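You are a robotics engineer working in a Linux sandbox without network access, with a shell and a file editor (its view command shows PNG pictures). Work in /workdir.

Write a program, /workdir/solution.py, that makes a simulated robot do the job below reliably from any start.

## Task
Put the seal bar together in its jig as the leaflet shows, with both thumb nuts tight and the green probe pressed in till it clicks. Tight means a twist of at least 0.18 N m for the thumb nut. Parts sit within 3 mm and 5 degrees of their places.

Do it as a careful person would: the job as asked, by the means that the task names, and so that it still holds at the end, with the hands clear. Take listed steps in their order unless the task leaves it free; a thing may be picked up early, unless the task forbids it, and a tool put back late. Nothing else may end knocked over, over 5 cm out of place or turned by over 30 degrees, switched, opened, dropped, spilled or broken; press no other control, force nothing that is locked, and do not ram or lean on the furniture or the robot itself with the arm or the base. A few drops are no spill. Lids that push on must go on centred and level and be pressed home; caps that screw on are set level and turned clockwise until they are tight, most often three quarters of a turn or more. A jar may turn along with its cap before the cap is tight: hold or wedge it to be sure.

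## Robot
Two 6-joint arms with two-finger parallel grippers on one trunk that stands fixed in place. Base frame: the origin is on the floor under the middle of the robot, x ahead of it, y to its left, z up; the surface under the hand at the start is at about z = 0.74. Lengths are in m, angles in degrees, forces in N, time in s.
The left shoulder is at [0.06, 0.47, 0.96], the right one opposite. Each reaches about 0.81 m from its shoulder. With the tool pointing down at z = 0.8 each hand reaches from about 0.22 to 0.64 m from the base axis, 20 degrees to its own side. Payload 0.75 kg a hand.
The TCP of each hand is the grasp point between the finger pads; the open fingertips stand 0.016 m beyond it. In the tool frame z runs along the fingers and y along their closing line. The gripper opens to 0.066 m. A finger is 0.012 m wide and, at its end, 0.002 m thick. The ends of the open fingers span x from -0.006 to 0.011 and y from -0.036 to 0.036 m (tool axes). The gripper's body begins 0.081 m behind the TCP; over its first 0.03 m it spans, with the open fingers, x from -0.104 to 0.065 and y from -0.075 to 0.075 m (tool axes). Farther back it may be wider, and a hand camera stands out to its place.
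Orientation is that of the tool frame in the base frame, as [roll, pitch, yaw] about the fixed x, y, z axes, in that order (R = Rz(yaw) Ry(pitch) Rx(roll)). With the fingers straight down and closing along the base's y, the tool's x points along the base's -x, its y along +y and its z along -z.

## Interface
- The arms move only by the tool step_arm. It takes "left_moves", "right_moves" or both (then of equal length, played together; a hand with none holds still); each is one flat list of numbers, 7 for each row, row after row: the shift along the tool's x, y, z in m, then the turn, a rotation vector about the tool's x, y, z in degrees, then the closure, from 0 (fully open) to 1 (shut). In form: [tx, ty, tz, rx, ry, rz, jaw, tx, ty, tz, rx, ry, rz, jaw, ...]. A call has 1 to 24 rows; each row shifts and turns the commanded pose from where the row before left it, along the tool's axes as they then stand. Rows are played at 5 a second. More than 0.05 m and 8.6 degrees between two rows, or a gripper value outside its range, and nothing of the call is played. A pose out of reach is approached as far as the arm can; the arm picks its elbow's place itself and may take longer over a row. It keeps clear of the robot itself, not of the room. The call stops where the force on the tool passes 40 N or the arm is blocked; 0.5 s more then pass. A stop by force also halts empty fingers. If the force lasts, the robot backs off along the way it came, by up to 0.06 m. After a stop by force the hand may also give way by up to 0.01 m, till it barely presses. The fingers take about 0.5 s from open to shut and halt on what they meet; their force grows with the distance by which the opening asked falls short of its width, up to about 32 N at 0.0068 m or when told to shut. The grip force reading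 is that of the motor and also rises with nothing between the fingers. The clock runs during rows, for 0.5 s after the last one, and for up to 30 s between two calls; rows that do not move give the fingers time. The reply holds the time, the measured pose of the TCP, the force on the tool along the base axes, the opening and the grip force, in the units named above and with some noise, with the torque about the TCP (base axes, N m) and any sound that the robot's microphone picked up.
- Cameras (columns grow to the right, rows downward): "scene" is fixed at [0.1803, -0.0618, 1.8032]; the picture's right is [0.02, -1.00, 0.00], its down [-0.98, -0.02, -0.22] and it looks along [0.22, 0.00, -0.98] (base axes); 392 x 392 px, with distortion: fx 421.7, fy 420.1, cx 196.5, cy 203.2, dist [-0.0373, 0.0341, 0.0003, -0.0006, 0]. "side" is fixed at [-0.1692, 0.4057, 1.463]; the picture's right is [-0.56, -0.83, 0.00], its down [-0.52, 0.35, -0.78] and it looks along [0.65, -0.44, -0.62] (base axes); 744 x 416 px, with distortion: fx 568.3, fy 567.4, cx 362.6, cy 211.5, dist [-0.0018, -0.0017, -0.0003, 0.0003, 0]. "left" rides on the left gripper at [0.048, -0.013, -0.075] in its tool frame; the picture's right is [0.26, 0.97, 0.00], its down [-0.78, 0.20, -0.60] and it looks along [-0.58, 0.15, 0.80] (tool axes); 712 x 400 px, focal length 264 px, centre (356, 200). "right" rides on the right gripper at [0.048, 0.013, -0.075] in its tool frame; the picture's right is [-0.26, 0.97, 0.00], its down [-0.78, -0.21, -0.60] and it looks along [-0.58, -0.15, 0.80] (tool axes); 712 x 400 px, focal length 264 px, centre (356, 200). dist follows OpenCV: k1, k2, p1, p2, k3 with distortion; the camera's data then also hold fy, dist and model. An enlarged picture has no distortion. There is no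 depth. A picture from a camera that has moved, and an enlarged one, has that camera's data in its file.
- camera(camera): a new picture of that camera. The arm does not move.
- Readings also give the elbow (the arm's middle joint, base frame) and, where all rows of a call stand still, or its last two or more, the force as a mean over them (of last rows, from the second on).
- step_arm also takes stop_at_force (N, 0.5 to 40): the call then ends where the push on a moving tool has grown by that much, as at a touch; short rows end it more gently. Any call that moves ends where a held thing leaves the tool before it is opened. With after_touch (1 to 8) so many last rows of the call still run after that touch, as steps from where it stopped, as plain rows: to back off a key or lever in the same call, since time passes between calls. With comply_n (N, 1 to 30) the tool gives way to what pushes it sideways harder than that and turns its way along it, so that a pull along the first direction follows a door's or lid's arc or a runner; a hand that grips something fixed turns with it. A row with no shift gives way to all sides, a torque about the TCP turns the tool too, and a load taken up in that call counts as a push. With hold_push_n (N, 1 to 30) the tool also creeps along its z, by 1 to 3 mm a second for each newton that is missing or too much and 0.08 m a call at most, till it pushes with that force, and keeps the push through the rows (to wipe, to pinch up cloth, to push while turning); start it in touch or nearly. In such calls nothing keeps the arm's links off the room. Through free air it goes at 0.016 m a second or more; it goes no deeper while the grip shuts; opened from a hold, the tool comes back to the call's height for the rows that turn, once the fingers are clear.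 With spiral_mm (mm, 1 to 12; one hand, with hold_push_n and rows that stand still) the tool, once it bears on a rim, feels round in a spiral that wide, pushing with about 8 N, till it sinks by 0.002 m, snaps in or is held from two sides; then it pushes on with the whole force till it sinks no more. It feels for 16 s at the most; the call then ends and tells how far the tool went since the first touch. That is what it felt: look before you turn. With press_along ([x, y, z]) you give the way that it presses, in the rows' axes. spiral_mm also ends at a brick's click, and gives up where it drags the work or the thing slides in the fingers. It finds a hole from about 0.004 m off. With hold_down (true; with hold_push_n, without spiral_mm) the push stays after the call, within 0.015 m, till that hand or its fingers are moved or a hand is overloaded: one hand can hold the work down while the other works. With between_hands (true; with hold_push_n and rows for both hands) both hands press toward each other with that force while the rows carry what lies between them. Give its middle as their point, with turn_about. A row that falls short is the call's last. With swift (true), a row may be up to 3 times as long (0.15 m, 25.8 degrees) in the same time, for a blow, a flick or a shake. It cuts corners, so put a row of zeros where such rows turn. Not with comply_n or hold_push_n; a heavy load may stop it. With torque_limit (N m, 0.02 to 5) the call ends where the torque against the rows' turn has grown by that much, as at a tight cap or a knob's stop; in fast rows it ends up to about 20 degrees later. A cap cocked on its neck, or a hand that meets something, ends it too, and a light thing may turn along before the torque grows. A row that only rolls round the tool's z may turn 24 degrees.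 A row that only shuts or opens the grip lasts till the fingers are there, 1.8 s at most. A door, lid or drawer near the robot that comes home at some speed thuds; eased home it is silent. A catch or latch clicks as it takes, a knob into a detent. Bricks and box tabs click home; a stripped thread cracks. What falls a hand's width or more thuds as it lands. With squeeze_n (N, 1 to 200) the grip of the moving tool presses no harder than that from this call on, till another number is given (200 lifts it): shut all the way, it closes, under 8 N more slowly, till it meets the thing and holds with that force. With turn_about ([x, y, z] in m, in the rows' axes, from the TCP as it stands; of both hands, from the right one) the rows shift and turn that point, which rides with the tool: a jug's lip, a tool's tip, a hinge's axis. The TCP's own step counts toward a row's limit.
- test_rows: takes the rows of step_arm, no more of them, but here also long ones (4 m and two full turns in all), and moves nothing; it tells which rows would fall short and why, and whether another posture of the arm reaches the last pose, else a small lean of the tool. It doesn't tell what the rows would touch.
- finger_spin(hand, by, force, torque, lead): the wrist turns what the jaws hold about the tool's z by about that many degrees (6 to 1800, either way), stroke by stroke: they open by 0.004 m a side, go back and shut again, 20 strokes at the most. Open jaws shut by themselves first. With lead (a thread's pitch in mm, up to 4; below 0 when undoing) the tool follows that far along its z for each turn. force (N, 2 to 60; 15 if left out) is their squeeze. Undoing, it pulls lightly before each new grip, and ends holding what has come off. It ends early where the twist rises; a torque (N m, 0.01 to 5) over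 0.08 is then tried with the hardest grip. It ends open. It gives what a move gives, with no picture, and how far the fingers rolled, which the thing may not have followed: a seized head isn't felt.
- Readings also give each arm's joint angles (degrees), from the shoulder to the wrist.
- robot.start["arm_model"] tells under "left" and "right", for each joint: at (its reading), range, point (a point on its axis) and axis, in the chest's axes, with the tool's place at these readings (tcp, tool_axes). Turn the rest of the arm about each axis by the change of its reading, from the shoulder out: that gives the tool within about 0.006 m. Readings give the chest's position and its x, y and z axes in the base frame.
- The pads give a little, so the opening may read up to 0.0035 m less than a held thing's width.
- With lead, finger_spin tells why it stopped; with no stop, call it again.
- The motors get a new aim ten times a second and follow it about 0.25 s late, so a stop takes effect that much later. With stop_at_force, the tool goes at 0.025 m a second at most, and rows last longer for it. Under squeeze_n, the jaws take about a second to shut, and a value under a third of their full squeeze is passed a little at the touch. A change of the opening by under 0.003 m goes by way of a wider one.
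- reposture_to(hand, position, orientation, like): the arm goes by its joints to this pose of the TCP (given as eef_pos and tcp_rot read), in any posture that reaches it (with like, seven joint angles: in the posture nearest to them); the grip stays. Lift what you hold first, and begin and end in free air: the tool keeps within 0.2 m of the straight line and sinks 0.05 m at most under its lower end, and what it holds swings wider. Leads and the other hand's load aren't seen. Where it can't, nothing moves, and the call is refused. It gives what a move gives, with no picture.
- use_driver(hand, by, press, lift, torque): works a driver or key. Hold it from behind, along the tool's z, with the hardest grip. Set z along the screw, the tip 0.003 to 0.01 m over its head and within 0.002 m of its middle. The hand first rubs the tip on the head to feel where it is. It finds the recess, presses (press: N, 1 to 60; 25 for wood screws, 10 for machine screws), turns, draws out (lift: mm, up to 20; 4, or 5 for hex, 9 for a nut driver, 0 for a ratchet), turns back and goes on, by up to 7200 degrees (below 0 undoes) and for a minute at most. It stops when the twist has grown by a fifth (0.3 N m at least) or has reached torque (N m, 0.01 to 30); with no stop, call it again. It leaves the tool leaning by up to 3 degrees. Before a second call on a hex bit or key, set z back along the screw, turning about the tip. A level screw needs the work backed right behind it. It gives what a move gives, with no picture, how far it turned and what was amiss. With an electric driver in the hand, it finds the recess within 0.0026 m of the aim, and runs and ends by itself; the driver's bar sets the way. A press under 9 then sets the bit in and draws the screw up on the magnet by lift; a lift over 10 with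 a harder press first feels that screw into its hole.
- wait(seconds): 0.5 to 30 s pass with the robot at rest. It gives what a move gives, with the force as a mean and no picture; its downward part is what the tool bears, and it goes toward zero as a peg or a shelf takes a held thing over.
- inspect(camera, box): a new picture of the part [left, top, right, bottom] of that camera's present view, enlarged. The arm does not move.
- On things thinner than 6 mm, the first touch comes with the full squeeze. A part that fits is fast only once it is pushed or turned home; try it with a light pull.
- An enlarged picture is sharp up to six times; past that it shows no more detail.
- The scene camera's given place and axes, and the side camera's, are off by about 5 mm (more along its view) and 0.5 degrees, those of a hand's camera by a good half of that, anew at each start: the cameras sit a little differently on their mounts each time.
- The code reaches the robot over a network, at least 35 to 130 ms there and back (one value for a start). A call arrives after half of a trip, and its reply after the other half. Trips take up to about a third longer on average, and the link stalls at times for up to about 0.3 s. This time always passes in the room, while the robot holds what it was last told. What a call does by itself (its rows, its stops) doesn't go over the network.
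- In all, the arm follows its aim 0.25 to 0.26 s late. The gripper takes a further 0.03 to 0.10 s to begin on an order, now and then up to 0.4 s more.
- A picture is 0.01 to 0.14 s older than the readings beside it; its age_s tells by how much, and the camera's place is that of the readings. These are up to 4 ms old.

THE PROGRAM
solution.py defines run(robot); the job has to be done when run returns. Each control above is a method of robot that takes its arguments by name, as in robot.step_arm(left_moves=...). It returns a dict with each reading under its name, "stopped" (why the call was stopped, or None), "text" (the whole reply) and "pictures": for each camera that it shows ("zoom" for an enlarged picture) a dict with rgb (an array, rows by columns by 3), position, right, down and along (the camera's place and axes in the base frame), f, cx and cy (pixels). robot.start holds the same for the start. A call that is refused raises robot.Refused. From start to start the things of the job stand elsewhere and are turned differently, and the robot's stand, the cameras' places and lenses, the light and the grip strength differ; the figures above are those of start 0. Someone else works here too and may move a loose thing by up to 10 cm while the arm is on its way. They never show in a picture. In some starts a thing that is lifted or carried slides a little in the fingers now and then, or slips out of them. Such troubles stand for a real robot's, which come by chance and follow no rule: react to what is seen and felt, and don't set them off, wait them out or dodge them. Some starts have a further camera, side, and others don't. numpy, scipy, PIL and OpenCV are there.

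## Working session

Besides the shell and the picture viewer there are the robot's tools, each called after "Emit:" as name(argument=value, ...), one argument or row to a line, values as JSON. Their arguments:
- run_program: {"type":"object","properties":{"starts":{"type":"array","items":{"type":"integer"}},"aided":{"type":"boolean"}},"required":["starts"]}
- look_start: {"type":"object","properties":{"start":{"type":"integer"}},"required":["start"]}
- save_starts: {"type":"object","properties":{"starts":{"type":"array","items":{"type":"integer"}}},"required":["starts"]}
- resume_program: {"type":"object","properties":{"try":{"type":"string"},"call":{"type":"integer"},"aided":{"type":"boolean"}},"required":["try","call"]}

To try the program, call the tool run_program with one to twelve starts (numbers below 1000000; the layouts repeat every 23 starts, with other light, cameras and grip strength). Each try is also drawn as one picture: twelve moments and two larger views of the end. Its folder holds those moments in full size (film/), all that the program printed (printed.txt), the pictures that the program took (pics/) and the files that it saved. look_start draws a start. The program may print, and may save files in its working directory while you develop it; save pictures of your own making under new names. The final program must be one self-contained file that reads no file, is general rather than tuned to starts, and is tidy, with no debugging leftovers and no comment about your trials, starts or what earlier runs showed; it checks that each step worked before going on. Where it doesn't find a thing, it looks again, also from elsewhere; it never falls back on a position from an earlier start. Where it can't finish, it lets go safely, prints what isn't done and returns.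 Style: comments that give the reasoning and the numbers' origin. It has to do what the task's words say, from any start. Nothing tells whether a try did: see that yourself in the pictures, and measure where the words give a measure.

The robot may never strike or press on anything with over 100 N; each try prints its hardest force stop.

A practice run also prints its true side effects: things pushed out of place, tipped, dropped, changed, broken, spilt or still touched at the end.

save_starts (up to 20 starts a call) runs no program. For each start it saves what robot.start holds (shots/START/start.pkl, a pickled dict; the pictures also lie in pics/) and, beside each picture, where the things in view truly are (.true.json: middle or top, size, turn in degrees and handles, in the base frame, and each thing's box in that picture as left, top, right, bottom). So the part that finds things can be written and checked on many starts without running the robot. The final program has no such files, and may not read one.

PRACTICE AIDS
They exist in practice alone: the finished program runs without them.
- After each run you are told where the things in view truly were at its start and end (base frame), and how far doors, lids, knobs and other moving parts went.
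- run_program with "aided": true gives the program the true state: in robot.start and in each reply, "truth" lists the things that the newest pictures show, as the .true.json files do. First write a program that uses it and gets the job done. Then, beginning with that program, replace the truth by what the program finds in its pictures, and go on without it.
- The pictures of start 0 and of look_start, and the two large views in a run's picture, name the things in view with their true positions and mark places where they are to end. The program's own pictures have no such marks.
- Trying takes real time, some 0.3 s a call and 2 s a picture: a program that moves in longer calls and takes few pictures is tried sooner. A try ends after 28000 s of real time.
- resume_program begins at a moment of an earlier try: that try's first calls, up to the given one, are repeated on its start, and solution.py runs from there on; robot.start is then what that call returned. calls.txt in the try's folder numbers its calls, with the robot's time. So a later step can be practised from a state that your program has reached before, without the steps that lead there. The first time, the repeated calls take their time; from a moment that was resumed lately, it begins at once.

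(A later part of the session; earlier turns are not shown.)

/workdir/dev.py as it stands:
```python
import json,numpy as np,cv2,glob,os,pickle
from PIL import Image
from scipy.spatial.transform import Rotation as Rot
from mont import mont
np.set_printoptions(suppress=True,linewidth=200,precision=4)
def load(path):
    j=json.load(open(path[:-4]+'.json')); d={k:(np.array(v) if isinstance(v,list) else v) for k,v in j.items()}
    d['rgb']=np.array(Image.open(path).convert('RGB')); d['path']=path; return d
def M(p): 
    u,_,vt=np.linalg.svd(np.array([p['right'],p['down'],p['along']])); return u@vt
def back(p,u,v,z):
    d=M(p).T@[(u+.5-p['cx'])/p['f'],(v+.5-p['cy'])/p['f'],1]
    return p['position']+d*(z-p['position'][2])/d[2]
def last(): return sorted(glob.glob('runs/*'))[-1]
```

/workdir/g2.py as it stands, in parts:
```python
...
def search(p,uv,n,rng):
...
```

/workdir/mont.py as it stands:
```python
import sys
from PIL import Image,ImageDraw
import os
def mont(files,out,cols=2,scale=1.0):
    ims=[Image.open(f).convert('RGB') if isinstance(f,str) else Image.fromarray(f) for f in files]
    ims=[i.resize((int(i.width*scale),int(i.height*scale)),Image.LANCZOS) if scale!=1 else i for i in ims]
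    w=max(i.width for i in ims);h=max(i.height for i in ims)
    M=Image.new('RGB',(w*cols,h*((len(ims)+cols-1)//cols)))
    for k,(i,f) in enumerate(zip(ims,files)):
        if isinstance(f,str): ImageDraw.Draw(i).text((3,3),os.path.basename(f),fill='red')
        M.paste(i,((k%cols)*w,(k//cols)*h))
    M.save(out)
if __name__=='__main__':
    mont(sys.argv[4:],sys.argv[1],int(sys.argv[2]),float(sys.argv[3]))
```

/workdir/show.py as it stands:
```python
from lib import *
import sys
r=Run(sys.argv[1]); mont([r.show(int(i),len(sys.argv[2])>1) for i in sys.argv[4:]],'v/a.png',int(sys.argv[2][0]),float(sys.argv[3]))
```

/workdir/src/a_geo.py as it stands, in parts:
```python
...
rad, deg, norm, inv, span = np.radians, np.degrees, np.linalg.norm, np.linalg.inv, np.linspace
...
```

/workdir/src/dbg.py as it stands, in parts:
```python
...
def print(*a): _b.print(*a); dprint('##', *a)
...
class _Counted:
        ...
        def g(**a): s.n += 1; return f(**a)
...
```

View /workdir/start0/pics/000_side.png

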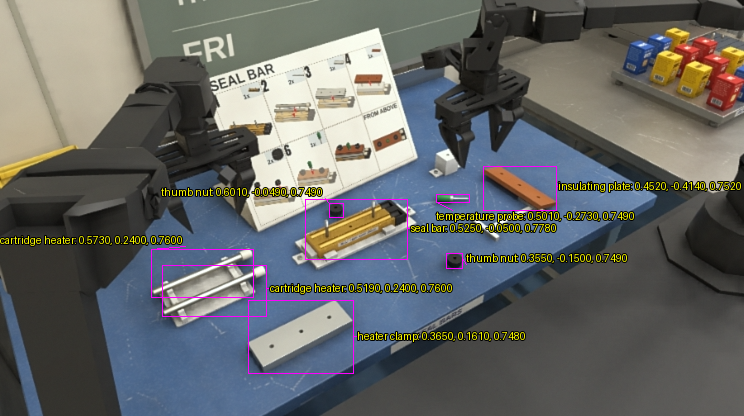

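```bash
cd /workdir; awk '/CHECKPOINT nut_over 815/,/CHECKPOINT trouble 870/' runs/022_start11/dbg.txt; sed -n '838,858p' runs/022_start11/calls.txt | cut -c1-220; ls runs/022_start11/film
```

```text
CHECKPOINT nut_over 815 clock 1403.0
      sink [ 0.1 -0.7  7.3  0.  -0.1 -0.1] 2.2
      sink [-0.5  0.2  3.8 -0.1  0.3  0.1] 1.6
      sink [-0.2 -0.5  0.3 -0.1 -0.   0.3] 4.1
   fit BAR [('left', 235), ('left', 236)] 524 0.64 moved [ 1.3 -1.2 -0.1] [-0.1 -0.4 -0.5] sd [0.1 0.1 0.2 0.  0.1 0. ]
   fit BAR [('right', 237)] 211 0.62 moved [-0.5 -0.4 -0.3] [ 0.6  0.1 -0.1] sd [0.1 0.1 0.1 0.1 0.1 0. ]
   fit NUT [('left', 236), ('right', 237), ('scene', 238)] 64 0.63 moved [-0.1  1.5 -0.5] [ 0.6 -1.6  0. ] sd [0.2 0.3 0.1 0.9 0.7 1.5]
   before release [-0.4  1.   4.9  0.5 -1.6  0. ]
   fit BAR [('left', 239), ('left', 240)] 528 0.64 moved [ 1.2 -1.1 -0.1] [-0.1 -0.4 -0.5] sd [0.1 0.1 0.2 0.  0.1 0. ]
   fit BAR [('right', 241)] 314 0.71 moved [-0.2  0.2 -0.4] [-0.1 -0.1 -0.1] sd [0.1 0.2 0.1 0.1 0.  0. ]
   fit NUT [('left', 240), ('right', 241), ('scene', 242)] 158 0.62 moved [-0.3  0.1 -0.1] [0.6 0.1 0. ] sd [0.1 0.1 0.1 0.2 0.3 2. ]
SEATED nut [-0.3  0.1 -0.1  0.6  0.1  0. ] 0.62
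CHECKPOINT step9 841 clock 1430.4
STROKE right 128 [[35.0, 66.0, 34.0, 29.0, 71.0, -80.0], [55.0, 66.0, 34.0, -42.0, 71.0, 82.0]]
   fit BAR [('right', 243)] 140 0.73 moved [-0.4 -1.4 -0.7] [-0.  -0.1  0.1] sd [0.1 0.3 0.2 0.1 0.1 0.1]
   fit BAR [('right', 244)] 262 0.78 moved [-1.1 -0.4 -0.2] [-0.2 -0.2 -0.2] sd [0.1 0.1 0.1 0.1 0.1 0. ]
   stroke 0.34 0.11 0.0251 [-1.2  1.5  3.4 -0.4  0.6  1.5] False
## While tightening a nut: the fingers missed the nut
CHECKPOINT trouble 856 clock 1482.2
STROKE right 128 [[35.0, 66.0, 34.0, 30.0, 71.0, -80.0], [55.0, 66.0, 35.0, -42.0, 70.0, 82.0]]
   fit BAR [('right', 245)] 133 0.71 moved [ 0.2 -1.5 -0.9] [ 0.1 -0.2  0.1] sd [0.2 0.3 0.2 0.1 0.1 0.1]
   fit BAR [('right', 246)] 271 0.81 moved [-0.9 -0.9 -0.1] [-0.2 -0.3 -0.1] sd [0.1 0.1 0.1 0.1 0.1 0. ]
## While tightening a nut: the fingers missed the nut
CHECKPOINT trouble 870 clock 1518.7
838 1430.5 s inspect
839 1430.6 s inspect
840 1432.0 s inspect
841 1432.6 s inspect
842 1437.4 s step_arm
843 1442.9 s step_arm
844 1446.1 s step_arm
845 1446.4 s inspect
846 1452.5 s step_arm
847 1456.5 s step_arm
848 1456.6 s inspect
849 1459.2 s step_arm
850 1460.6 s step_arm
851 1466.2 s step_arm
852 1470.0 s step_arm
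853 1471.5 s step_arm
854 1476.9 s step_arm
855 1480.7 s step_arm
856 1482.2 s step_arm
857 1483.0 s step_arm
858 1484.7 s step_arm
00_0s.png
01_60s.png
02_106s.png
03_188s.png
04_267s.png
05_418s.png
06_579s.png
07_837s.png
08_983s.png
09_1221s.png
10_1428s.png
11_1677s.png
```

View /workdir/runs/022_start11/film.png

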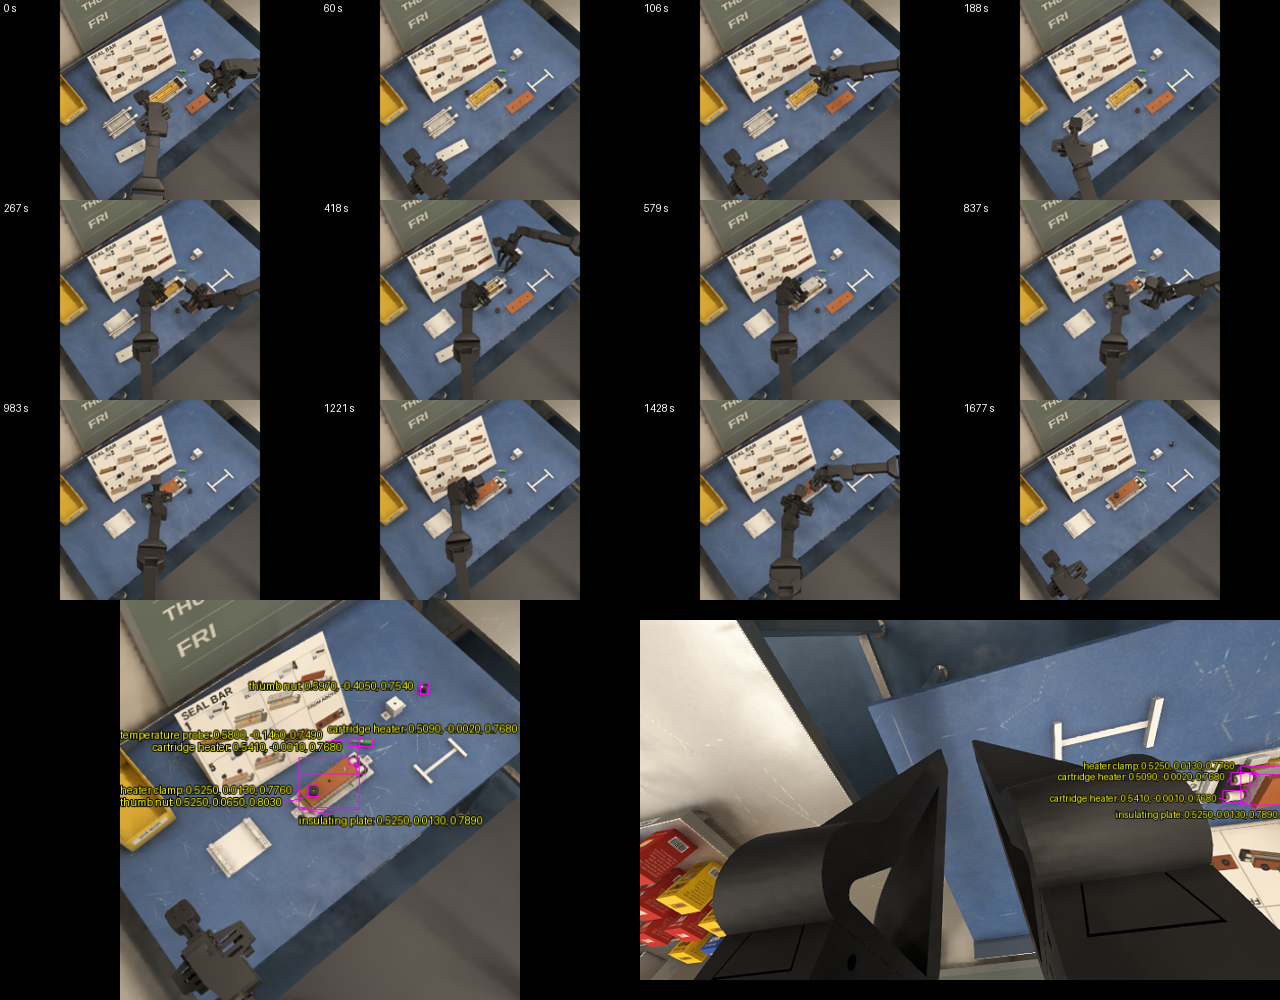

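```bash
cd /workdir; cat > k4.py <<'E'
from lib import *
import re
np.set_printoptions(suppress=True,linewidth=200,precision=1)
log,calls=pickle.load(open('runs/'+sys.argv[1]+'/log.pkl','rb'))
a,b=float(sys.argv[2]),float(sys.argv[3])
for c in calls:
    t=float(re.search(r'clock: ([\d.]+)',c['text']).group(1))
    if a<=t<=b:
        n=c['name']; g=lambda k: re.search(n+'_'+k+r': (.*)',c['text']).group(1)
        print(t,n,c['n'],c['pose'][:3,3]*1e3,c['pose'][:3,2]*10,deg(c['aim']-c['q']),g('contact_force'),g('moment'),g('finger_gap'),g('finger_force'),c['stopped'] or '', [l for l in c['text'].split('\n') if 'heard' in l])
E
python3 k4.py 022_start11 1420 1490; echo; python3 k4.py 022_start11 940 1040;  grep -h "STROKE\|stroke 0\.\|stroke 1\." runs/022_start*/dbg.txt | head -60
```

```text
STROKE left 184 [[-37.0, 60.0, 37.0, 2.0, 83.0, -130.0], [-38.0, 61.0, 36.0, 2.0, 84.0, 50.0]]
   stroke 0.5 0.18 0.0248 [-0.4 -2.3 -6.8 -0.4 -0.2  0.3] False
   stroke 1.0 0.13 0.0262 [ 1.4  2.6  1.5 -0.   0.4  0.6] False
   stroke 1.5 0.12 0.0262 [ 1.1  3.1  0.5 -0.   0.3  0.5] False
STROKE left 112 [[-56.0, 65.0, 36.0, 42.0, 66.0, -81.0], [-35.0, 63.0, 40.0, -39.0, 64.0, 76.0]]
   stroke 0.3 0.13 0.0268 [-0.   1.3  1.3  0.4 -0.2  1.6] False
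   stroke 0.6 0.15 0.0259 [-0.3 -0.2 -2.1  0.4 -0.4  1.7] False
   stroke 0.9 0.16 0.027 [-0.3  0.  -1.   0.3 -0.4  1.5] False
   stroke 1.2 0.17 0.0262 [-0.1 -0.2 -0.5  0.3 -0.5  0.9] False
   stroke 1.5 0.16 0.0264 [-0.1  0.1 -0.9  0.2 -0.   1.4] False
   stroke 1.8 0.13 0.0269 [-0.2  0.1  1.2  0.1 -0.3  1.6] False
STROKE left 144 [[-49.0, 66.0, 31.0, 29.0, 81.0, -87.0], [-29.0, 66.0, 32.0, -35.0, 81.0, 83.0]]
   stroke 0.04 -0.21 0.026 [ -6.4  -3.9  -5.9   0.6  -0.  122.2] True
   stroke 0.53 0.15 0.0267 [ 1.2  1.1 -3.4 -0.2 -0.3  0.6] False
   stroke 0.92 0.12 0.0262 [ 0.5 -1.  -0.8 -0.4 -0.3  0.4] False
   stroke 1.31 0.1 0.0267 [ 0.3 -0.8 -1.  -0.2 -0.4  0.3] False
   stroke 1.7 0.18 0.0268 [ 0.4 -0.7 -0.1 -0.2 -0.3  0.9] False
STROKE right 128 [[35.0, 66.0, 34.0, 29.0, 71.0, -80.0], [55.0, 66.0, 34.0, -42.0, 71.0, 82.0]]
   stroke 0.34 0.11 0.0251 [-1.2  1.5  3.4 -0.4  0.6  1.5] False
STROKE right 128 [[35.0, 66.0, 34.0, 30.0, 71.0, -80.0], [55.0, 66.0, 35.0, -42.0, 70.0, 82.0]]
STROKE right 128 [[35.0, 66.0, 34.0, 30.0, 71.0, -80.0], [55.0, 66.0, 35.0, -42.0, 70.0, 82.0]]
STROKE right 128 [[35.0, 66.0, 34.0, 30.0, 71.0, -80.0], [55.0, 65.0, 35.0, -42.0, 70.0, 82.0]]
STROKE right 128 [[35.0, 66.0, 35.0, 30.0, 71.0, -80.0], [55.0, 65.0, 35.0, -42.0, 70.0, 82.0]]
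STROKE right 128 [[35.0, 66.0, 35.0, 30.0, 71.0, -80.0], [55.0, 65.0, 36.0, -42.0, 70.0, 82.0]]
STROKE left 152 [[-56.0, 64.0, 35.0, 28.0, 78.0, -85.0], [-39.0, 66.0, 30.0, -28.0, 81.0, 89.0]]
   stroke 0.41 0.16 0.0266 [-0.3  0.4 -0.8  1.   0.6  0.6] False
   stroke 0.82 0.15 0.0262 [-0.4  1.2  0.9  1.1  0.3  0.7] False
   stroke 1.23 0.15 0.0266 [-0.5  0.8  2.7  0.8  0.2  1.1] False
   stroke 1.64 0.12 0.0262 [-0.4  1.  -0.7  1.2  0.3  1. ] False
STROKE right 184 [[44.0, 54.0, 51.0, -2.0, 75.0, -44.0], [43.0, 52.0, 55.0, -3.0, 73.0, 136.0]]
   stroke 0.5 0.12 0.0253 [-0.8  2.9 -1.9  0.5 -0.4  0.4] False
   stroke 1.0 0.14 0.0254 [-0.6  3.6 -2.2  0.2  0.1  0.1] False
   stroke 1.5 0.09 0.0265 [-0.4  3.4 -0.6  0.1 -0.2  0.2] False
STROKE left 184 [[-45.0, 41.0, 77.0, 3.0, 63.0, -134.0], [-45.0, 42.0, 74.0, 3.0, 64.0, 45.0]]
   stroke 0.5 0.12 0.0248 [-1.3 -0.2 -1.3  0.3 -0.1 -0.2] False
   stroke 1.0 0.13 0.026 [-0.9  0.5  3.9  0.4  0.   0.1] False
   stroke 1.5 0.15 0.0261 [-0.6  0.3  0.4  0.5 -0.   0.3] False
STROKE left 184 [[-52.0, 59.0, 40.0, 3.0, 80.0, -141.0], [-53.0, 64.0, 32.0, 3.0, 84.0, 38.0]]
   stroke 0.5 0.39 0.0245 [-0.4  0.4 -1.6  0.6  0.6  0.8] False
   stroke 1.0 0.13 0.026 [-1.8  0.4  3.   0.4  0.3  0.2] False
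   stroke 1.18 -0.32 0.0246 [ -0.4  -0.7  -2.2   0.4   0.  114.2] True
   stroke 1.78 0.14 0.0268 [-1.8  1.9  1.7  0.2  0.3  0.2] FalseTraceback (most recent call last):
  File "/workdir/k4.py", line 4, in <module>
    log,calls=pickle.load(open('runs/'+sys.argv[1]+'/log.pkl','rb'))
                                       ^^^
NameError: name 'sys' is not defined. Did you forget to import 'sys'?
Traceback (most recent call last):
  File "/workdir/k4.py", line 4, in <module>
    log,calls=pickle.load(open('runs/'+sys.argv[1]+'/log.pkl','rb'))
                                       ^^^
NameError: name 'sys' is not defined. Did you forget to import 'sys'?
```

```bash
cd /workdir; python3 show.py 022_start11 2 0.8 240 241 243 244 245 246
```

```text
(no output)
```

```bash
cd /workdir; sed -i 's/^import re/import re,sys/' k4.py; python3 k4.py 022_start11 1420 1490; echo; python3 k4.py 022_start11 940 1020
```

```text
1420.1 right 3 [516.7 -40.8 820.5] [ 3.8  1.4 -9.2] [-0.2 -0.3  1.6 -0.9 -0.9  0.7] [0.7, 0.3, 4.1] [-0.25, 0.1, -0.14] 0.0269 32.5  []
1420.9 right 1 [516.6 -40.7 820.6] [ 3.8  1.3 -9.2] [-0.2 -1.4  1.4 -0.7 -0.8  0.3] [-2.2, -2.5, -1.8] [0.01, -0.19, 0.0] 0.0269 32.8  []
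1424.5 right 1 [516.5 -40.5 821.1] [ 3.7  1.3 -9.2] [-0.1 -1.4  1.5 -0.9 -0.9  0.4] [-1.1, -1.5, -1.0] [0.03, -0.11, 0.0] 0.0269 32.7  []
1426.1 right 4 [517.1 -41.  821.3] [ 3.8  1.3 -9.2] [-0.1 -1.4  1.5 -0.6 -1.   0.4] [-1.4, -2.5, -0.6] [0.08, 0.02, 0.05] 0.0347 0.0  []
1428.2 right 7 [517.3 -40.3 851.1] [ 3.8  1.4 -9.1] [-0.2 -2.   1.2 -0.6 -0.8  0.3] [5.8, 7.0, -3.0] [-0.01, -0.01, 0.06] 0.0347 0.0  []
1430.4 right 7 [504.3 -45.7 873.2] [ 3.8  1.3 -9.2] [ 0.1 -2.   1.3 -0.5 -0.8  0.3] [7.5, 8.7, -2.3] [-0.07, 0.04, 0.02] 0.0347 0.0  []
1437.4 left 17 [ 268.3  473.5 1025.3] [ -0.1  -0.  -10. ] [-0.9  0.4 -0.6  1.2  0.7 -1.5] [5.0, -0.3, 1.3] [-0.05, -0.05, -0.07] 0.066 0.1  []
1446.1 right 37 [519.4 -37.1 846.8] [ 5.6 -1.7 -8.1] [ 0.1 -1.6  4.4 -1.3 -1.8  2. ] [0.4, 1.6, 2.3] [-0.06, 0.11, -0.03] 0.0396 0.0  []
1456.5 right 41 [520.2 -49.  841.4] [-1.6  5.5 -8.2] [ 0.1 -0.5  1.6 -0.1 -0.8 -0.5] [1.7, 1.4, 1.6] [-0.14, 0.06, -0.05] 0.0396 0.0  []
1459.2 right 7 [522.4 -45.2 813.8] [-1.6  5.6 -8.1] [ 0.2 -1.6  3.2  0.1 -1.7 -1.6] [-8.8, -6.2, 2.3] [-0.1, 0.03, -0.07] 0.0396 0.0  []
1460.6 right 3 [521.4 -43.8 813.3] [-1.7  5.7 -8.1] [ 0.1 -1.6  2.9 -0.4 -1.5 -1. ] [-2.8, -2.5, 3.7] [0.03, -0.07, -0.09] 0.025 33.0  []
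1470.0 right 40 [513.8 -36.7 819.3] [ 5.6 -1.7 -8.1] [ 0.4 -0.7  2.3 -0.6 -0.8  1.5] [-7.5, -12.4, 3.6] [-0.01, 0.02, 0.11] 0.0251 33.4  []
1471.5 right 3 [511.4 -34.7 817.6] [ 5.5 -1.7 -8.2] [ 0.3 -0.8  2.3 -1.  -0.8  1.1] [-2.2, -3.6, 2.1] [-0.05, -0.02, 0.07] 0.0402 0.1  []
1480.7 right 40 [517.9 -44.9 814.2] [-1.7  5.6 -8.1] [-0.4 -0.7  1.2 -0.5 -0.6 -0.8] [-11.9, -8.7, 1.8] [0.04, -0.04, -0.08] 0.0402 0.0  []
1482.2 right 3 [520.  -44.7 814.1] [-1.6  5.6 -8.1] [-0.4 -0.8  1.5 -0.3 -0.3 -0.7] [-8.3, -4.1, 0.4] [0.12, -0.11, -0.12] 0.0051 33.0  []
1483.0 right 1 [520.1 -44.6 814. ] [-1.6  5.6 -8.1] [-0.  -2.   2.4 -0.1 -1.4 -0.6] [-9.8, -7.6, -2.0] [0.11, -0.14, 0.02] 0.0051 33.2  []
1484.7 right 4 [520.8 -44.3 813.4] [-1.6  5.6 -8.1] [-0.  -2.   2.2 -0.1 -1.  -0.6] [-1.4, -1.3, -1.6] [-0.04, -0.12, 0.01] 0.0129 0.1  []
1486.7 right 7 [521.3 -44.4 837.6] [-1.6  5.5 -8.2] [-0.  -3.2  3.  -0.  -1.6 -0.9] [1.5, 0.1, -3.3] [0.04, -0.12, 0.04] 0.0129 0.0  []
1489.1 right 9 [524.6 -59.  863.3] [-1.6  5.6 -8.1] [-0.6 -2.8  2.6 -0.  -1.  -1.2] [13.2, 10.2, -1.4] [-0.11, 0.09, -0.04] 0.0129 0.0  []

950.7 left 44 [521.7  67.5 815.4] [-1.7 -5.  -8.5] [ 0.4  1.  -1.4  0.5  1.3  0.3] [-11.2, 4.1, 1.4] [-0.18, 0.1, 0.12] 0.0262 33.1  []
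952.1 left 3 [523.3  70.  815.2] [-1.7 -5.  -8.5] [ 0.1  0.8 -0.9  0.4  0.9  0. ] [-6.1, 3.4, 1.5] [-0.02, 0.01, 0.07] 0.04 0.0  []
962.2 left 44 [516.   61.4 815.6] [ 4.6  2.6 -8.5] [-0.2  0.2  0.5  0.1 -0.1  0. ] [-10.3, 11.1, 2.9] [-0.01, -0.06, -0.14] 0.04 0.1  []
963.6 left 3 [516.   62.6 815.5] [ 4.5  2.7 -8.5] [-0.3 -0.   0.8  0.1 -0.6 -0. ] [-9.7, 11.5, 2.1] [-0.01, 0.02, -0.06] 0.0268 32.6  []
976.3 left 44 [521.5  67.7 815.2] [-1.7 -5.  -8.5] [ 0.5  0.8 -1.1  0.4  1.2  0.1] [-2.5, -1.0, 0.2] [-0.01, 0.05, 0.1] 0.0267 32.7  []
977.7 left 3 [523.2  69.9 815.3] [-1.7 -5.  -8.5] [ 0.2  0.8 -0.9  0.4  1.  -0.1] [-5.5, 2.4, 1.0] [-0.02, 0.0, 0.09] 0.0407 0.1  []
987.7 left 44 [516.   62.2 815.9] [ 4.6  2.7 -8.5] [-0.2 -0.2  1.2  0.1 -0.6 -0.1] [-9.4, 10.7, 0.8] [0.05, -0.09, -0.09] 0.0407 0.0  []
989.2 left 3 [515.9  62.7 816. ] [ 4.5  2.7 -8.5] [-0.3 -0.4  1.6  0.1 -1.  -0.1] [-9.1, 11.7, 1.5] [-0.07, 0.01, -0.02] 0.0268 32.7  []
1001.6 left 44 [521.6  67.7 816.1] [-1.7 -5.  -8.5] [ 0.4  0.9 -1.2  0.5  1.3  0.3] [-9.7, 4.7, -0.1] [-0.13, -0.08, 0.18] 0.0268 33.0  []
1003.0 left 3 [522.1  69.7 815. ] [-1.7 -5.  -8.5] [ 0.3  1.1 -1.7  0.5  1.5 -0.2] [4.7, -2.2, 0.6] [0.09, 0.1, 0.03] 0.0398 0.0  []
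1013.2 left 44 [515.4  62.1 815.5] [ 4.6  2.7 -8.4] [-0.1 -0.3  1.  -0.3 -0.6  0.2] [-9.4, 11.3, 0.9] [-0.01, 0.02, -0.11] 0.0398 0.0  []
1014.6 left 3 [515.2  62.6 815.3] [ 4.6  2.7 -8.5] [-0.1 -0.3  1.1 -0.2 -0.8  0.2] [-7.0, 8.3, 2.6] [0.0, -0.09, -0.03] 0.0263 33.6  []
```

View /workdir/v/a.png

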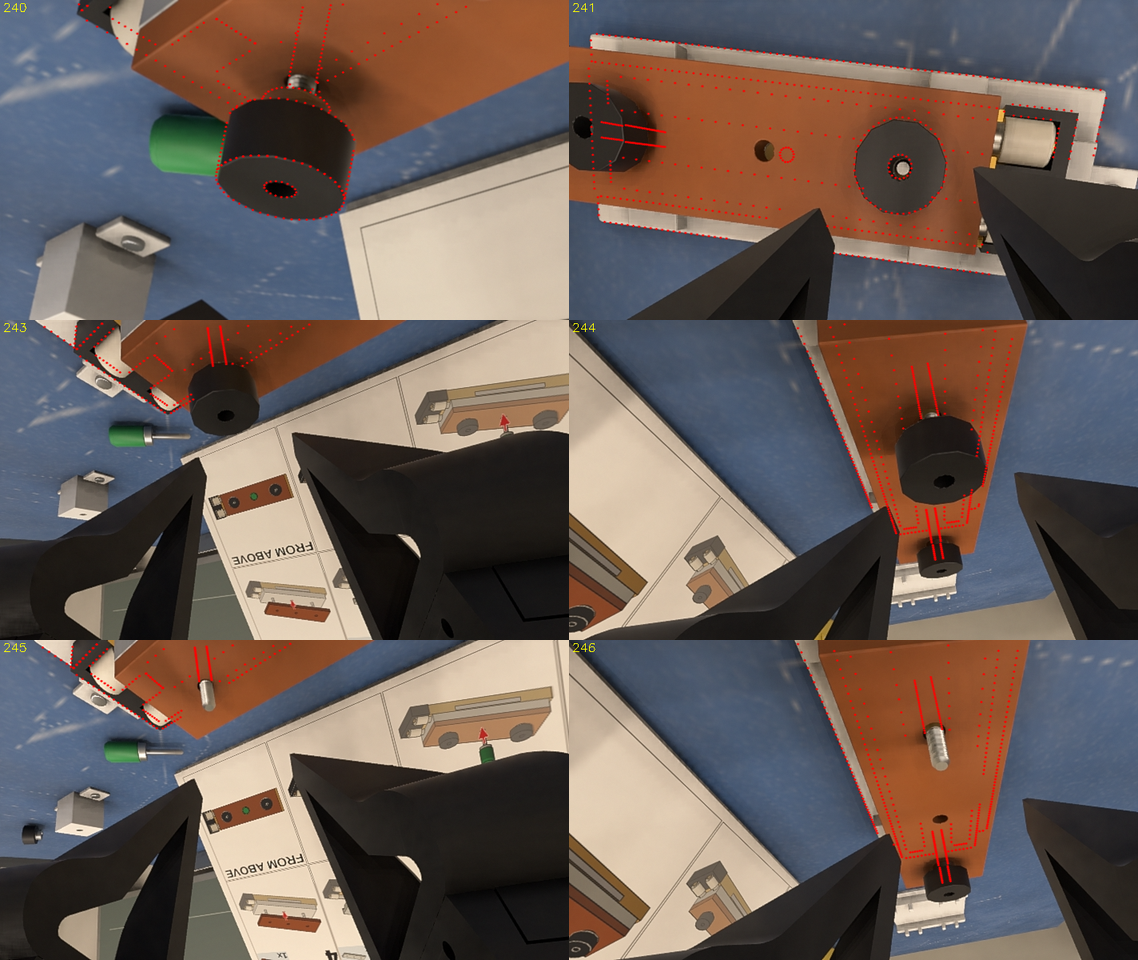

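```bash
cd /workdir; cat dev.py | head -40; ls runs/022_start0 runs/022_start10 | tr '\n' ' '; grep -v "fit \|sink\|stroke \|push" runs/022_start0/dbg.txt | tail -30; grep -v "fit \|sink\|stroke \|push" runs/022_start10/dbg.txt | tail -12
```

```text
import json,numpy as np,cv2,glob,os,pickle
from PIL import Image
from scipy.spatial.transform import Rotation as Rot
from mont import mont
np.set_printoptions(suppress=True,linewidth=200,precision=4)
def load(path):
    j=json.load(open(path[:-4]+'.json')); d={k:(np.array(v) if isinstance(v,list) else v) for k,v in j.items()}
    d['rgb']=np.array(Image.open(path).convert('RGB')); d['path']=path; return d
def M(p): 
    u,_,vt=np.linalg.svd(np.array([p['right'],p['down'],p['along']])); return u@vt
def back(p,u,v,z):
    d=M(p).T@[(u+.5-p['cx'])/p['f'],(v+.5-p['cy'])/p['f'],1]
    return p['position']+d*(z-p['position'][2])/d[2]
def last(): return sorted(glob.glob('runs/*'))[-1]
runs/022_start0: calls.txt cp_clamp_over_328.bin cp_heater_over_155.bin cp_heater_over_232.bin cp_step0_0.bin cp_step1_61.bin cp_step2_111.bin cp_step3_192.bin cp_step4_282.bin cp_step5_366.bin cp_trouble_377.bin cp_trouble_385.bin cp_trouble_393.bin cp_trouble_401.bin cp_trouble_409.bin cp_trouble_417.bin dbg.txt film film.png log.pkl pics printed.txt solution.py  runs/022_start10: calls.txt cp_clamp_over_289.bin cp_heater_over_117.bin cp_heater_over_196.bin cp_nut_over_512.bin cp_nut_over_704.bin cp_plate_over_443.bin cp_step0_0.bin cp_step10_909.bin cp_step1_64.bin cp_step2_75.bin cp_step3_152.bin cp_step4_241.bin cp_step5_396.bin cp_step6_471.bin cp_step7_539.bin cp_step8_661.bin cp_step9_734.bin cp_trouble_918.bin cp_trouble_923.bin cp_trouble_928.bin cp_trouble_933.bin cp_trouble_938.bin cp_trouble_943.bin dbg.txt film film.png log.pkl pics printed.txt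 solution.py SURVEY [('clamp', [-160.0, 197.0, -0.0]), ('plate', [-73.0, -378.0, 4.0]), ('nut', [-170.0, -114.0, -0.0]), ('nut', [-125.0, 37.0, -0.0]), ('probe', [-15.0, -220.0, 9.0])]
MOVE clamp left 28 direct [-28.  36. 120. -93.  41. 148.] [0.     0.0071 0.0164 1.    ]
   at pick [-0.6  0.5  0.9  0.1  0.3 -0. ] -1.6
   gap 0.0542 held [ 7.7023  0.7177 17.2768]
   place mark [11.9376] raised 0.0
   over [ 1.1  1.4 48.2 -0.  -0.4  0.1]
   over [ 1.5 -0.7 45.1 -0.1  0.1 -0. ]
CHECKPOINT clamp_over 328 clock 477.4
   before release [-0.6  0.6  0.8 -0.1  0.3 -0.4]
SEATED clamp [-0.3  0.6 -0.2 -0.4 -0.6 -0.5] 0.82
CHECKPOINT step5 366 clock 517.8
SURVEY [('plate', [-73.0, -378.0, 4.0]), ('nut', [-170.0, -114.0, -0.0]), ('nut', [-125.0, 37.0, -0.0]), ('probe', [-12.0, -222.0, 9.0])]
## While fitting a plate: no hand can take it
CHECKPOINT trouble 377 clock 532.5
SURVEY [('plate', [-73.0, -378.0, 4.0]), ('nut', [-170.0, -114.0, -0.0]), ('nut', [-125.0, 37.0, -0.0]), ('probe', [-15.0, -220.0, 9.0])]
## While fitting a plate: no hand can take it
CHECKPOINT trouble 385 clock 532.5
SURVEY [('plate', [-73.0, -378.0, 4.0]), ('nut', [-170.0, -114.0, -0.0]), ('nut', [-125.0, 37.0, -0.0]), ('probe', [-12.0, -222.0, 9.0])]
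## While fitting a plate: no hand can take it
CHECKPOINT trouble 393 clock 532.5
SURVEY [('plate', [-73.0, -378.0, 4.0]), ('nut', [-170.0, -114.0, -0.0]), ('nut', [-125.0, 37.0, -0.0]), ('probe', [-15.0, -220.0, 9.0])]
## While fitting a plate: no hand can take it
CHECKPOINT trouble 401 clock 532.5
SURVEY [('plate', [-73.0, -378.0, 4.0]), ('nut', [-170.0, -114.0, -0.0]), ('nut', [-125.0, 37.0, -0.0]), ('probe', [-12.0, -222.0, 9.0])]
## While fitting a plate: no hand can take it
CHECKPOINT trouble 409 clock 532.5
SURVEY [('plate', [-73.0, -378.0, 4.0]), ('nut', [-170.0, -114.0, -0.0]), ('nut', [-125.0, 37.0, -0.0]), ('probe', [-15.0, -220.0, 9.0])]
## While fitting a plate: no hand can take it
CHECKPOINT trouble 417 clock 532.5
## Not done: fitting a plate, fitting a nut, tightening a nut, fitting a nut, tightening a nut, fitting a probe, pressing the probe in
## While fitting a probe: no hand can take it
CHECKPOINT trouble 928 clock 1731.2
SURVEY [('probe', [147.0, -289.0, 9.0])]
## While fitting a probe: no hand can take it
CHECKPOINT trouble 933 clock 1731.2
SURVEY [('probe', [147.0, -289.0, 9.0])]
## While fitting a probe: no hand can take it
CHECKPOINT trouble 938 clock 1731.2
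SURVEY [('probe', [147.0, -289.0, 9.0])]
## While fitting a probe: no hand can take it
CHECKPOINT trouble 943 clock 1731.2
## Not done: fitting a probe, pressing the probe in
```

```bash
cd /workdir; grep -v "fit \|sink\|stroke \|push" runs/022_start19/dbg.txt | cut -c1-200; cat runs/022_start19/printed.txt | tail
```

```text
CHECKPOINT step0 0 clock 0.0
SURVEY [('heater', [-4.0, 277.0, 20.0]), ('heater', [50.0, 277.0, 20.0]), ('clamp', [-143.0, 1.0, -0.0]), ('plate', [-156.0, -297.0, 4.0]), ('nut', [-234.0, -178.0, 0.0]), ('nut', [-15.0, -232.0, -0.0
NO FINGERTIPS
## The right hand's camera is taken to sit as given.
CHECKPOINT step1 65 clock 116.3
SURVEY [('heater', [-4.0, 277.0, 20.0]), ('heater', [50.0, 277.0, 20.0]), ('clamp', [-143.0, 1.0, -0.0]), ('plate', [-156.0, -297.0, 4.0]), ('nut', [-234.0, -178.0, 0.0]), ('nut', [-15.0, -232.0, -0.0
CHECKPOINT step2 76 clock 116.3
SURVEY [('heater', [-4.0, 277.0, 20.0]), ('heater', [50.0, 277.0, 20.0]), ('clamp', [-143.0, 1.0, -0.0]), ('plate', [-156.0, -297.0, 4.0]), ('nut', [-234.0, -178.0, 0.0]), ('nut', [-15.0, -232.0, -0.0
MOVE heater left 23 direct [ -1.  49.  76. -39.  61. -70.] [0.     0.0076 0.0122 1.    ]
   at pick [-0.6  0.5  0.3  0.1  0.2 -0. ] 0.5
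   gap 0.0114 held [ 0.2599 -0.6409 14.9613]
   place mark [6.6189] raised 6.093210246781999
   over [ 0.2  0.2 23.6  1.1 -0.  -0.8]
   over [ 0.4 -0.2 16.1  0.   0.   0.2]
CHECKPOINT heater_over 120 clock 185.2
   before release [ 0.5  0.   5.6 -0.1 -0.   0.1]
SEATED heater [ 0.2 -0.6 -0.3  0.2 -0.   0.4] 0.73
CHECKPOINT step3 146 clock 210.4
SURVEY [('heater', [50.0, 277.0, 20.0]), ('clamp', [-143.0, 1.0, -0.0]), ('plate', [-156.0, -297.0, 4.0]), ('nut', [-15.0, -232.0, -0.0]), ('nut', [-234.0, -178.0, -0.0]), ('probe', [-82.0, -164.0, 9.
MOVE heater left 25 direct [ -2.  55.  62. -35.  60. -74.] [-0.0013  0.0066  0.0124  1.    ]
   at pick [ 0.8 -0.2  0.4 -0.1 -0.2  0.1] -1.3
   gap 0.0111 held [-0.3567  0.8794 14.2567]
   place mark [10.0405] raised 5.30269839123465
   over [ 0.3 -0.8 24.   0.1 -0.   0.1]
   over [ 0.1  1.1 15.   0.4 -0.   0.1]
CHECKPOINT heater_over 188 clock 279.1
   before release [ 0.4  0.4  6.8 -0.  -0.   0.2]
SEATED heater [ 2.7  0.2  6.1  0.1 -0.  -2.6] 0.69
## While fitting a heater: it is not on its seat
CHECKPOINT trouble 218 clock 305.0
SURVEY [('heater', [-13.0, -14.0, 34.0]), ('clamp', [-143.0, 1.0, -0.0]), ('plate', [-156.0, -297.0, 4.0]), ('nut', [-15.0, -232.0, -0.0]), ('nut', [-234.0, -178.0, 0.0]), ('probe', [-82.0, -164.0, 9.
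MOVE heater left 22 direct [-28.  65.  45. -44.  59. -97.] [0.     0.0096 0.0115 1.    ]
   at pick [ 0.4  0.3  1.1  0.2 -0.1 -0.2] 0.0
   gap 0.0113 held [-0.3399  0.4305 16.0199]
   place mark [12.03] raised 3.645085760708988
   over [-0.6  0.2 20.9 -0.  -0.  -0.3]
   over [-0.8  0.3 17.5  0.6  0.   0.7]
CHECKPOINT heater_over 267 clock 375.1
   CAUGHT 4.527653122541886
   CAUGHT 3.797089769016382
   CAUGHT 3.5086640112607093
   CAUGHT 3.7301245899643565
   CAUGHT 4.070074928179235
   CAUGHT 3.1076359285454602
   before release [ 1.4 -2.3  5.7  0.4 -0.  -1.3]
   before release [-0.  -1.6  7.4  0.2 -0.  -0.3]
   before release [-0.3 -1.4  9.7 -0.9  0.   0.8]
   before release [ 2.   1.4 10.8  0.6 -0.   0.9]
   place mark [10.9096] raised 4.6490574171936805
   over [ 0.6  0.2 21.3 -0.8 -0.  -0.6]
   over [-1.7  0.6 14.7  0.2  0.   0.2]
CHECKPOINT heater_over 427 clock 536.9
   CAUGHT 4.583066328740615
   CAUGHT 4.8852258648005575
   CAUGHT 5.058002892374347
   CAUGHT 4.261828817979874
   CAUGHT 4.854486204019959
   CAUGHT 4.754135722120245
   CAUGHT 3.356461552605383
   place mark [9.5016] raised 5.608432718056666
   over [ 0.2  0.1 18.8  4.2  0.  -0.8]
   over [-1.5 -0.2 16.5 -0.6 -0.  -0.8]
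   over [-0.2  0.2 16.   0.1  0.  -0.2]
CHECKPOINT heater_over 536 clock 654.9
   CAUGHT 5.101389120454769
   CAUGHT 4.83046263930631
   CAUGHT 5.1945152047007115
   CAUGHT 4.81263624853101
   CAUGHT 5.334786374874723
   CAUGHT 5.299335842350428
   CAUGHT 5.117436641664863
## While fitting a heater: it does not go on
CHECKPOINT trouble 625 clock 753.7
   place mark [15.5423] raised 0.0
SURVEY [('heater', [-91.0, 139.0, 7.0]), ('clamp', [-143.0, 1.0, -0.0]), ('plate', [-156.0, -297.0, 4.0]), ('nut', [-234.0, -178.0, 0.0]), ('nut', [-15.0, -232.0, -0.0]), ('probe', [-82.0, -164.0, 9.0
MOVE heater left 27 direct [-17.  42.  96. -57.  44. -66.] [0.     0.0086 0.0119 1.    ]
   at pick [ 1.2 -1.2  1.3 -0.3 -0.   0.4] -1.4
   gap 0.0113 held [-1.8469  1.233  14.9982]
   place mark [11.1273] raised 3.9806804109540073
   over [ 0.7 -0.  19.7  2.5  0.  -1.1]
   over [ 0.1 -0.6 16.  -0.5 -0.  -0. ]
CHECKPOINT heater_over 686 clock 838.7
   before release [-0.9  0.2  5.9 -0.1 -0.   0.4]
SEATED heater [-0.2  0.4  0.1 -0.1  0.  -0.1] 0.52
CHECKPOINT step4 711 clock 862.8
SURVEY [('clamp', [-143.0, 1.0, -0.0]), ('plate', [-156.0, -297.0, 4.0]), ('nut', [-15.0, -232.0, -0.0]), ('nut', [-234.0, -178.0, 0.0]), ('probe', [-82.0, -164.0, 9.0])]
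## While fitting a clamp: it is no longer where it was
CHECKPOINT trouble 729 clock 896.4
SURVEY [('clamp', [-139.0, 77.0, -0.0]), ('plate', [-156.0, -297.0, 4.0]), ('nut', [-234.0, -178.0, 0.0]), ('nut', [-15.0, -232.0, -0.0]), ('probe', [-82.0, -164.0, 9.0])]
MOVE clamp left 37 [0.49 0.29 0.74] [-40.  46.  78.  -2.  56.  10.] [-0.    -0.     0.018  1.   ]
   at pick [-0.9  0.5 -0.6  0.3  0.3 -0.2] 0.7
   gap 0.0538 held [-1.0607  0.3908 17.4316]
   place mark [18.6793] raised 0.0
SURVEY [('clamp', [-92.0, 230.0, -0.0]), ('plate', [-156.0, -297.0, 4.0]), ('nut', [-15.0, -232.0, -0.0]), ('nut', [-234.0, -178.0, 0.0]), ('probe', [-82.0, -164.0, 9.0])]
MOVE clamp left 31 direct [ -4.  41. 102. -60.  50. -51.] [-0.      0.0063  0.0175  1.    ]
   at pick [-0.2 -0.3  0.7 -0.1  0.2  0. ] -0.7
   gap 0.0541 held [-7.1702 -0.2168 17.7095]
   place mark [14.17] raised 0.0
   over [-1.  -1.1 49.3  0.3  0.1  0.1]
   over [-0.2 -0.8 46.6 -0.2  0.1 -0.2]
CHECKPOINT clamp_over 813 clock 1012.9
   CAUGHT 27.5303269003907
   before release [ 0.3 -0.2  2.6  0.  -0.3 -0. ]
SEATED clamp [ 0.7 -0.  -0.2 -0.1 -0.5 -0.3] 0.8
CHECKPOINT step5 861 clock 1061.6
SURVEY [('plate', [-156.0, -297.0, 4.0]), ('nut', [-15.0, -232.0, -0.0]), ('nut', [-234.0, -178.0, 0.0]), ('probe', [-82.0, -164.0, 9.0])]
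MOVE plate right 35 [0.43 0.05 0.74] [ 46.  47.  82. -27.  74. -43.] [-0.      0.0067  0.0177  1.    ]
   at pick [-0.8 -0.1 -0.9 -0.1  0.3 -0.1] -1.1
   gap 0.0535 held [-3.226  -0.9619 17.8658]
   place mark [17.9921] raised 0.0
SURVEY [('plate', [-150.0, -8.0, 4.0]), ('nut', [-234.0, -178.0, 0.0]), ('nut', [-15.0, -232.0, -0.0]), ('probe', [-82.0, -164.0, 9.0])]
MOVE plate left 31 direct [-36.  45.  93. -68.  35. -71.] [-0.      0.0084  0.017   1.    ]
   at pick [ 0.6 -1.7  2.  -0.4 -0.2 -0.3] -0.8
   gap 0.0537 held [-7.2066  0.6022 18.8014]
   place mark [15.2626] raised 0.0
   over [-1.6  0.2 32.7  0.4  0.8  0. ]
   over [-0.2  1.1 27.6  0.1  0.  -0.3]
CHECKPOINT plate_over 940 clock 1179.7
   before release [ 0.4 -0.3 -0.2 -0.1 -1.2  0.1]
SEATED plate [ 0.6 -0.2 -0.7 -0.2 -0.8  0.2] 0.66
CHECKPOINT step6 963 clock 1202.5
SURVEY [('nut', [-234.0, -178.0, 0.0]), ('nut', [-15.0, -232.0, -0.0]), ('probe', [-82.0, -164.0, 9.0])]
MOVE nut left 35 direct [-64.  56.  63.   3.  30.  -8.] [-0.0023  0.0039  0.0202  1.    ]
   at pick [ 0.7  0.2 -0.7 -0.1  0.1  0.2] -1.8
   gap 0.0265 held [ 6.6708 -0.6506 18.7976]
   place mark [18.6117] raised 0.0
   over [-2.2  1.7 22.7  0.4  0.6  0. ]
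   over [-1.8  0.  17.4  0.3 -0.1  0. ]
CHECKPOINT nut_over 1003 clock 1264.9
   before release [-0.6  1.   5.9 -0.4  1.   0. ]
SEATED nut [ 1.   2.5 -1.   0.1  0.2 -0. ] 0.85
## While fitting a nut: it is not on its seat
CHECKPOINT trouble 1036 clock 1291.3
SURVEY [('nut', [1.0, 55.0, 59.0]), ('nut', [-15.0, -232.0, -0.0]), ('probe', [-82.0, -164.0, 9.0])]
MOVE nut left 37 direct [-35.  53.  53.   4.  56. -19.] [-0.      0.0028  0.0207  1.    ]
   at pick [ 0.9 -1.1  2.4  0.   0.3  0.1] 0.1
   gap 0.026 held [ 6.2442  0.7443 22.3481]
   place mark [18.6869] raised 0.0
   over [-4.   0.4 24.1  0.9  1.2 -0. ]
   over [-1.7  0.5 17.2  0.1  0.9 -0. ]
CHECKPOINT nut_over 1075 clock 1350.0
   CAUGHT 9.575936559849563
   CAUGHT 9.559052630942366
   CAUGHT 9.39291302641676
   CAUGHT 9.625152836394424
   CAUGHT 9.692730103516789
   CAUGHT 9.617670982015936
   CAUGHT 9.629943190136213
   place mark [-inf] raised 0.09947204549365374
## While fitting a nut: it cannot be set down as it is held
CHECKPOINT trouble 1148 clock 1432.7
## While fitting a nut: there is no place to lay it down
CHECKPOINT trouble 1149 clock 1434.1
## While fitting a nut: there is no place to lay it down
CHECKPOINT trouble 1149 clock 1434.1
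## While fitting a nut: there is no place to lay it down
CHECKPOINT trouble 1149 clock 1434.1
## While fitting a nut: there is no place to lay it down
CHECKPOINT trouble 1149 clock 1434.1
## Not done: fitting a nut, tightening a nut, fitting a nut, tightening a nut, fitting a probe, pressing the probe in
## While taking the hands away: there is no place to lay it down
CHECKPOINT trouble 1149 clock 1434.1
## While taking the hands away: there is no place to lay it down
CHECKPOINT trouble 1149 clock 1434.1
## While taking the hands away: there is no place to lay it down
CHECKPOINT trouble 1149 clock 1434.1
## While taking the hands away: there is no place to lay it down
CHECKPOINT trouble 1149 clock 1434.1
## While taking the hands away: there is no place to lay it down
CHECKPOINT trouble 1149 clock 1434.1
## While taking the hands away: there is no place to lay it down
CHECKPOINT trouble 1149 clock 1434.1
While fitting a nut: there is no place to lay it down
While fitting a nut: there is no place to lay it down
While fitting a nut: there is no place to lay it down
Not done: fitting a nut, tightening a nut, fitting a nut, tightening a nut, fitting a probe, pressing the probe in
While taking the hands away: there is no place to lay it down
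While taking the hands away: there is no place to lay it down
While taking the hands away: there is no place to lay it down
While taking the hands away: there is no place to lay it down
While taking the hands away: there is no place to lay it down
While taking the hands away: there is no place to lay it down
```

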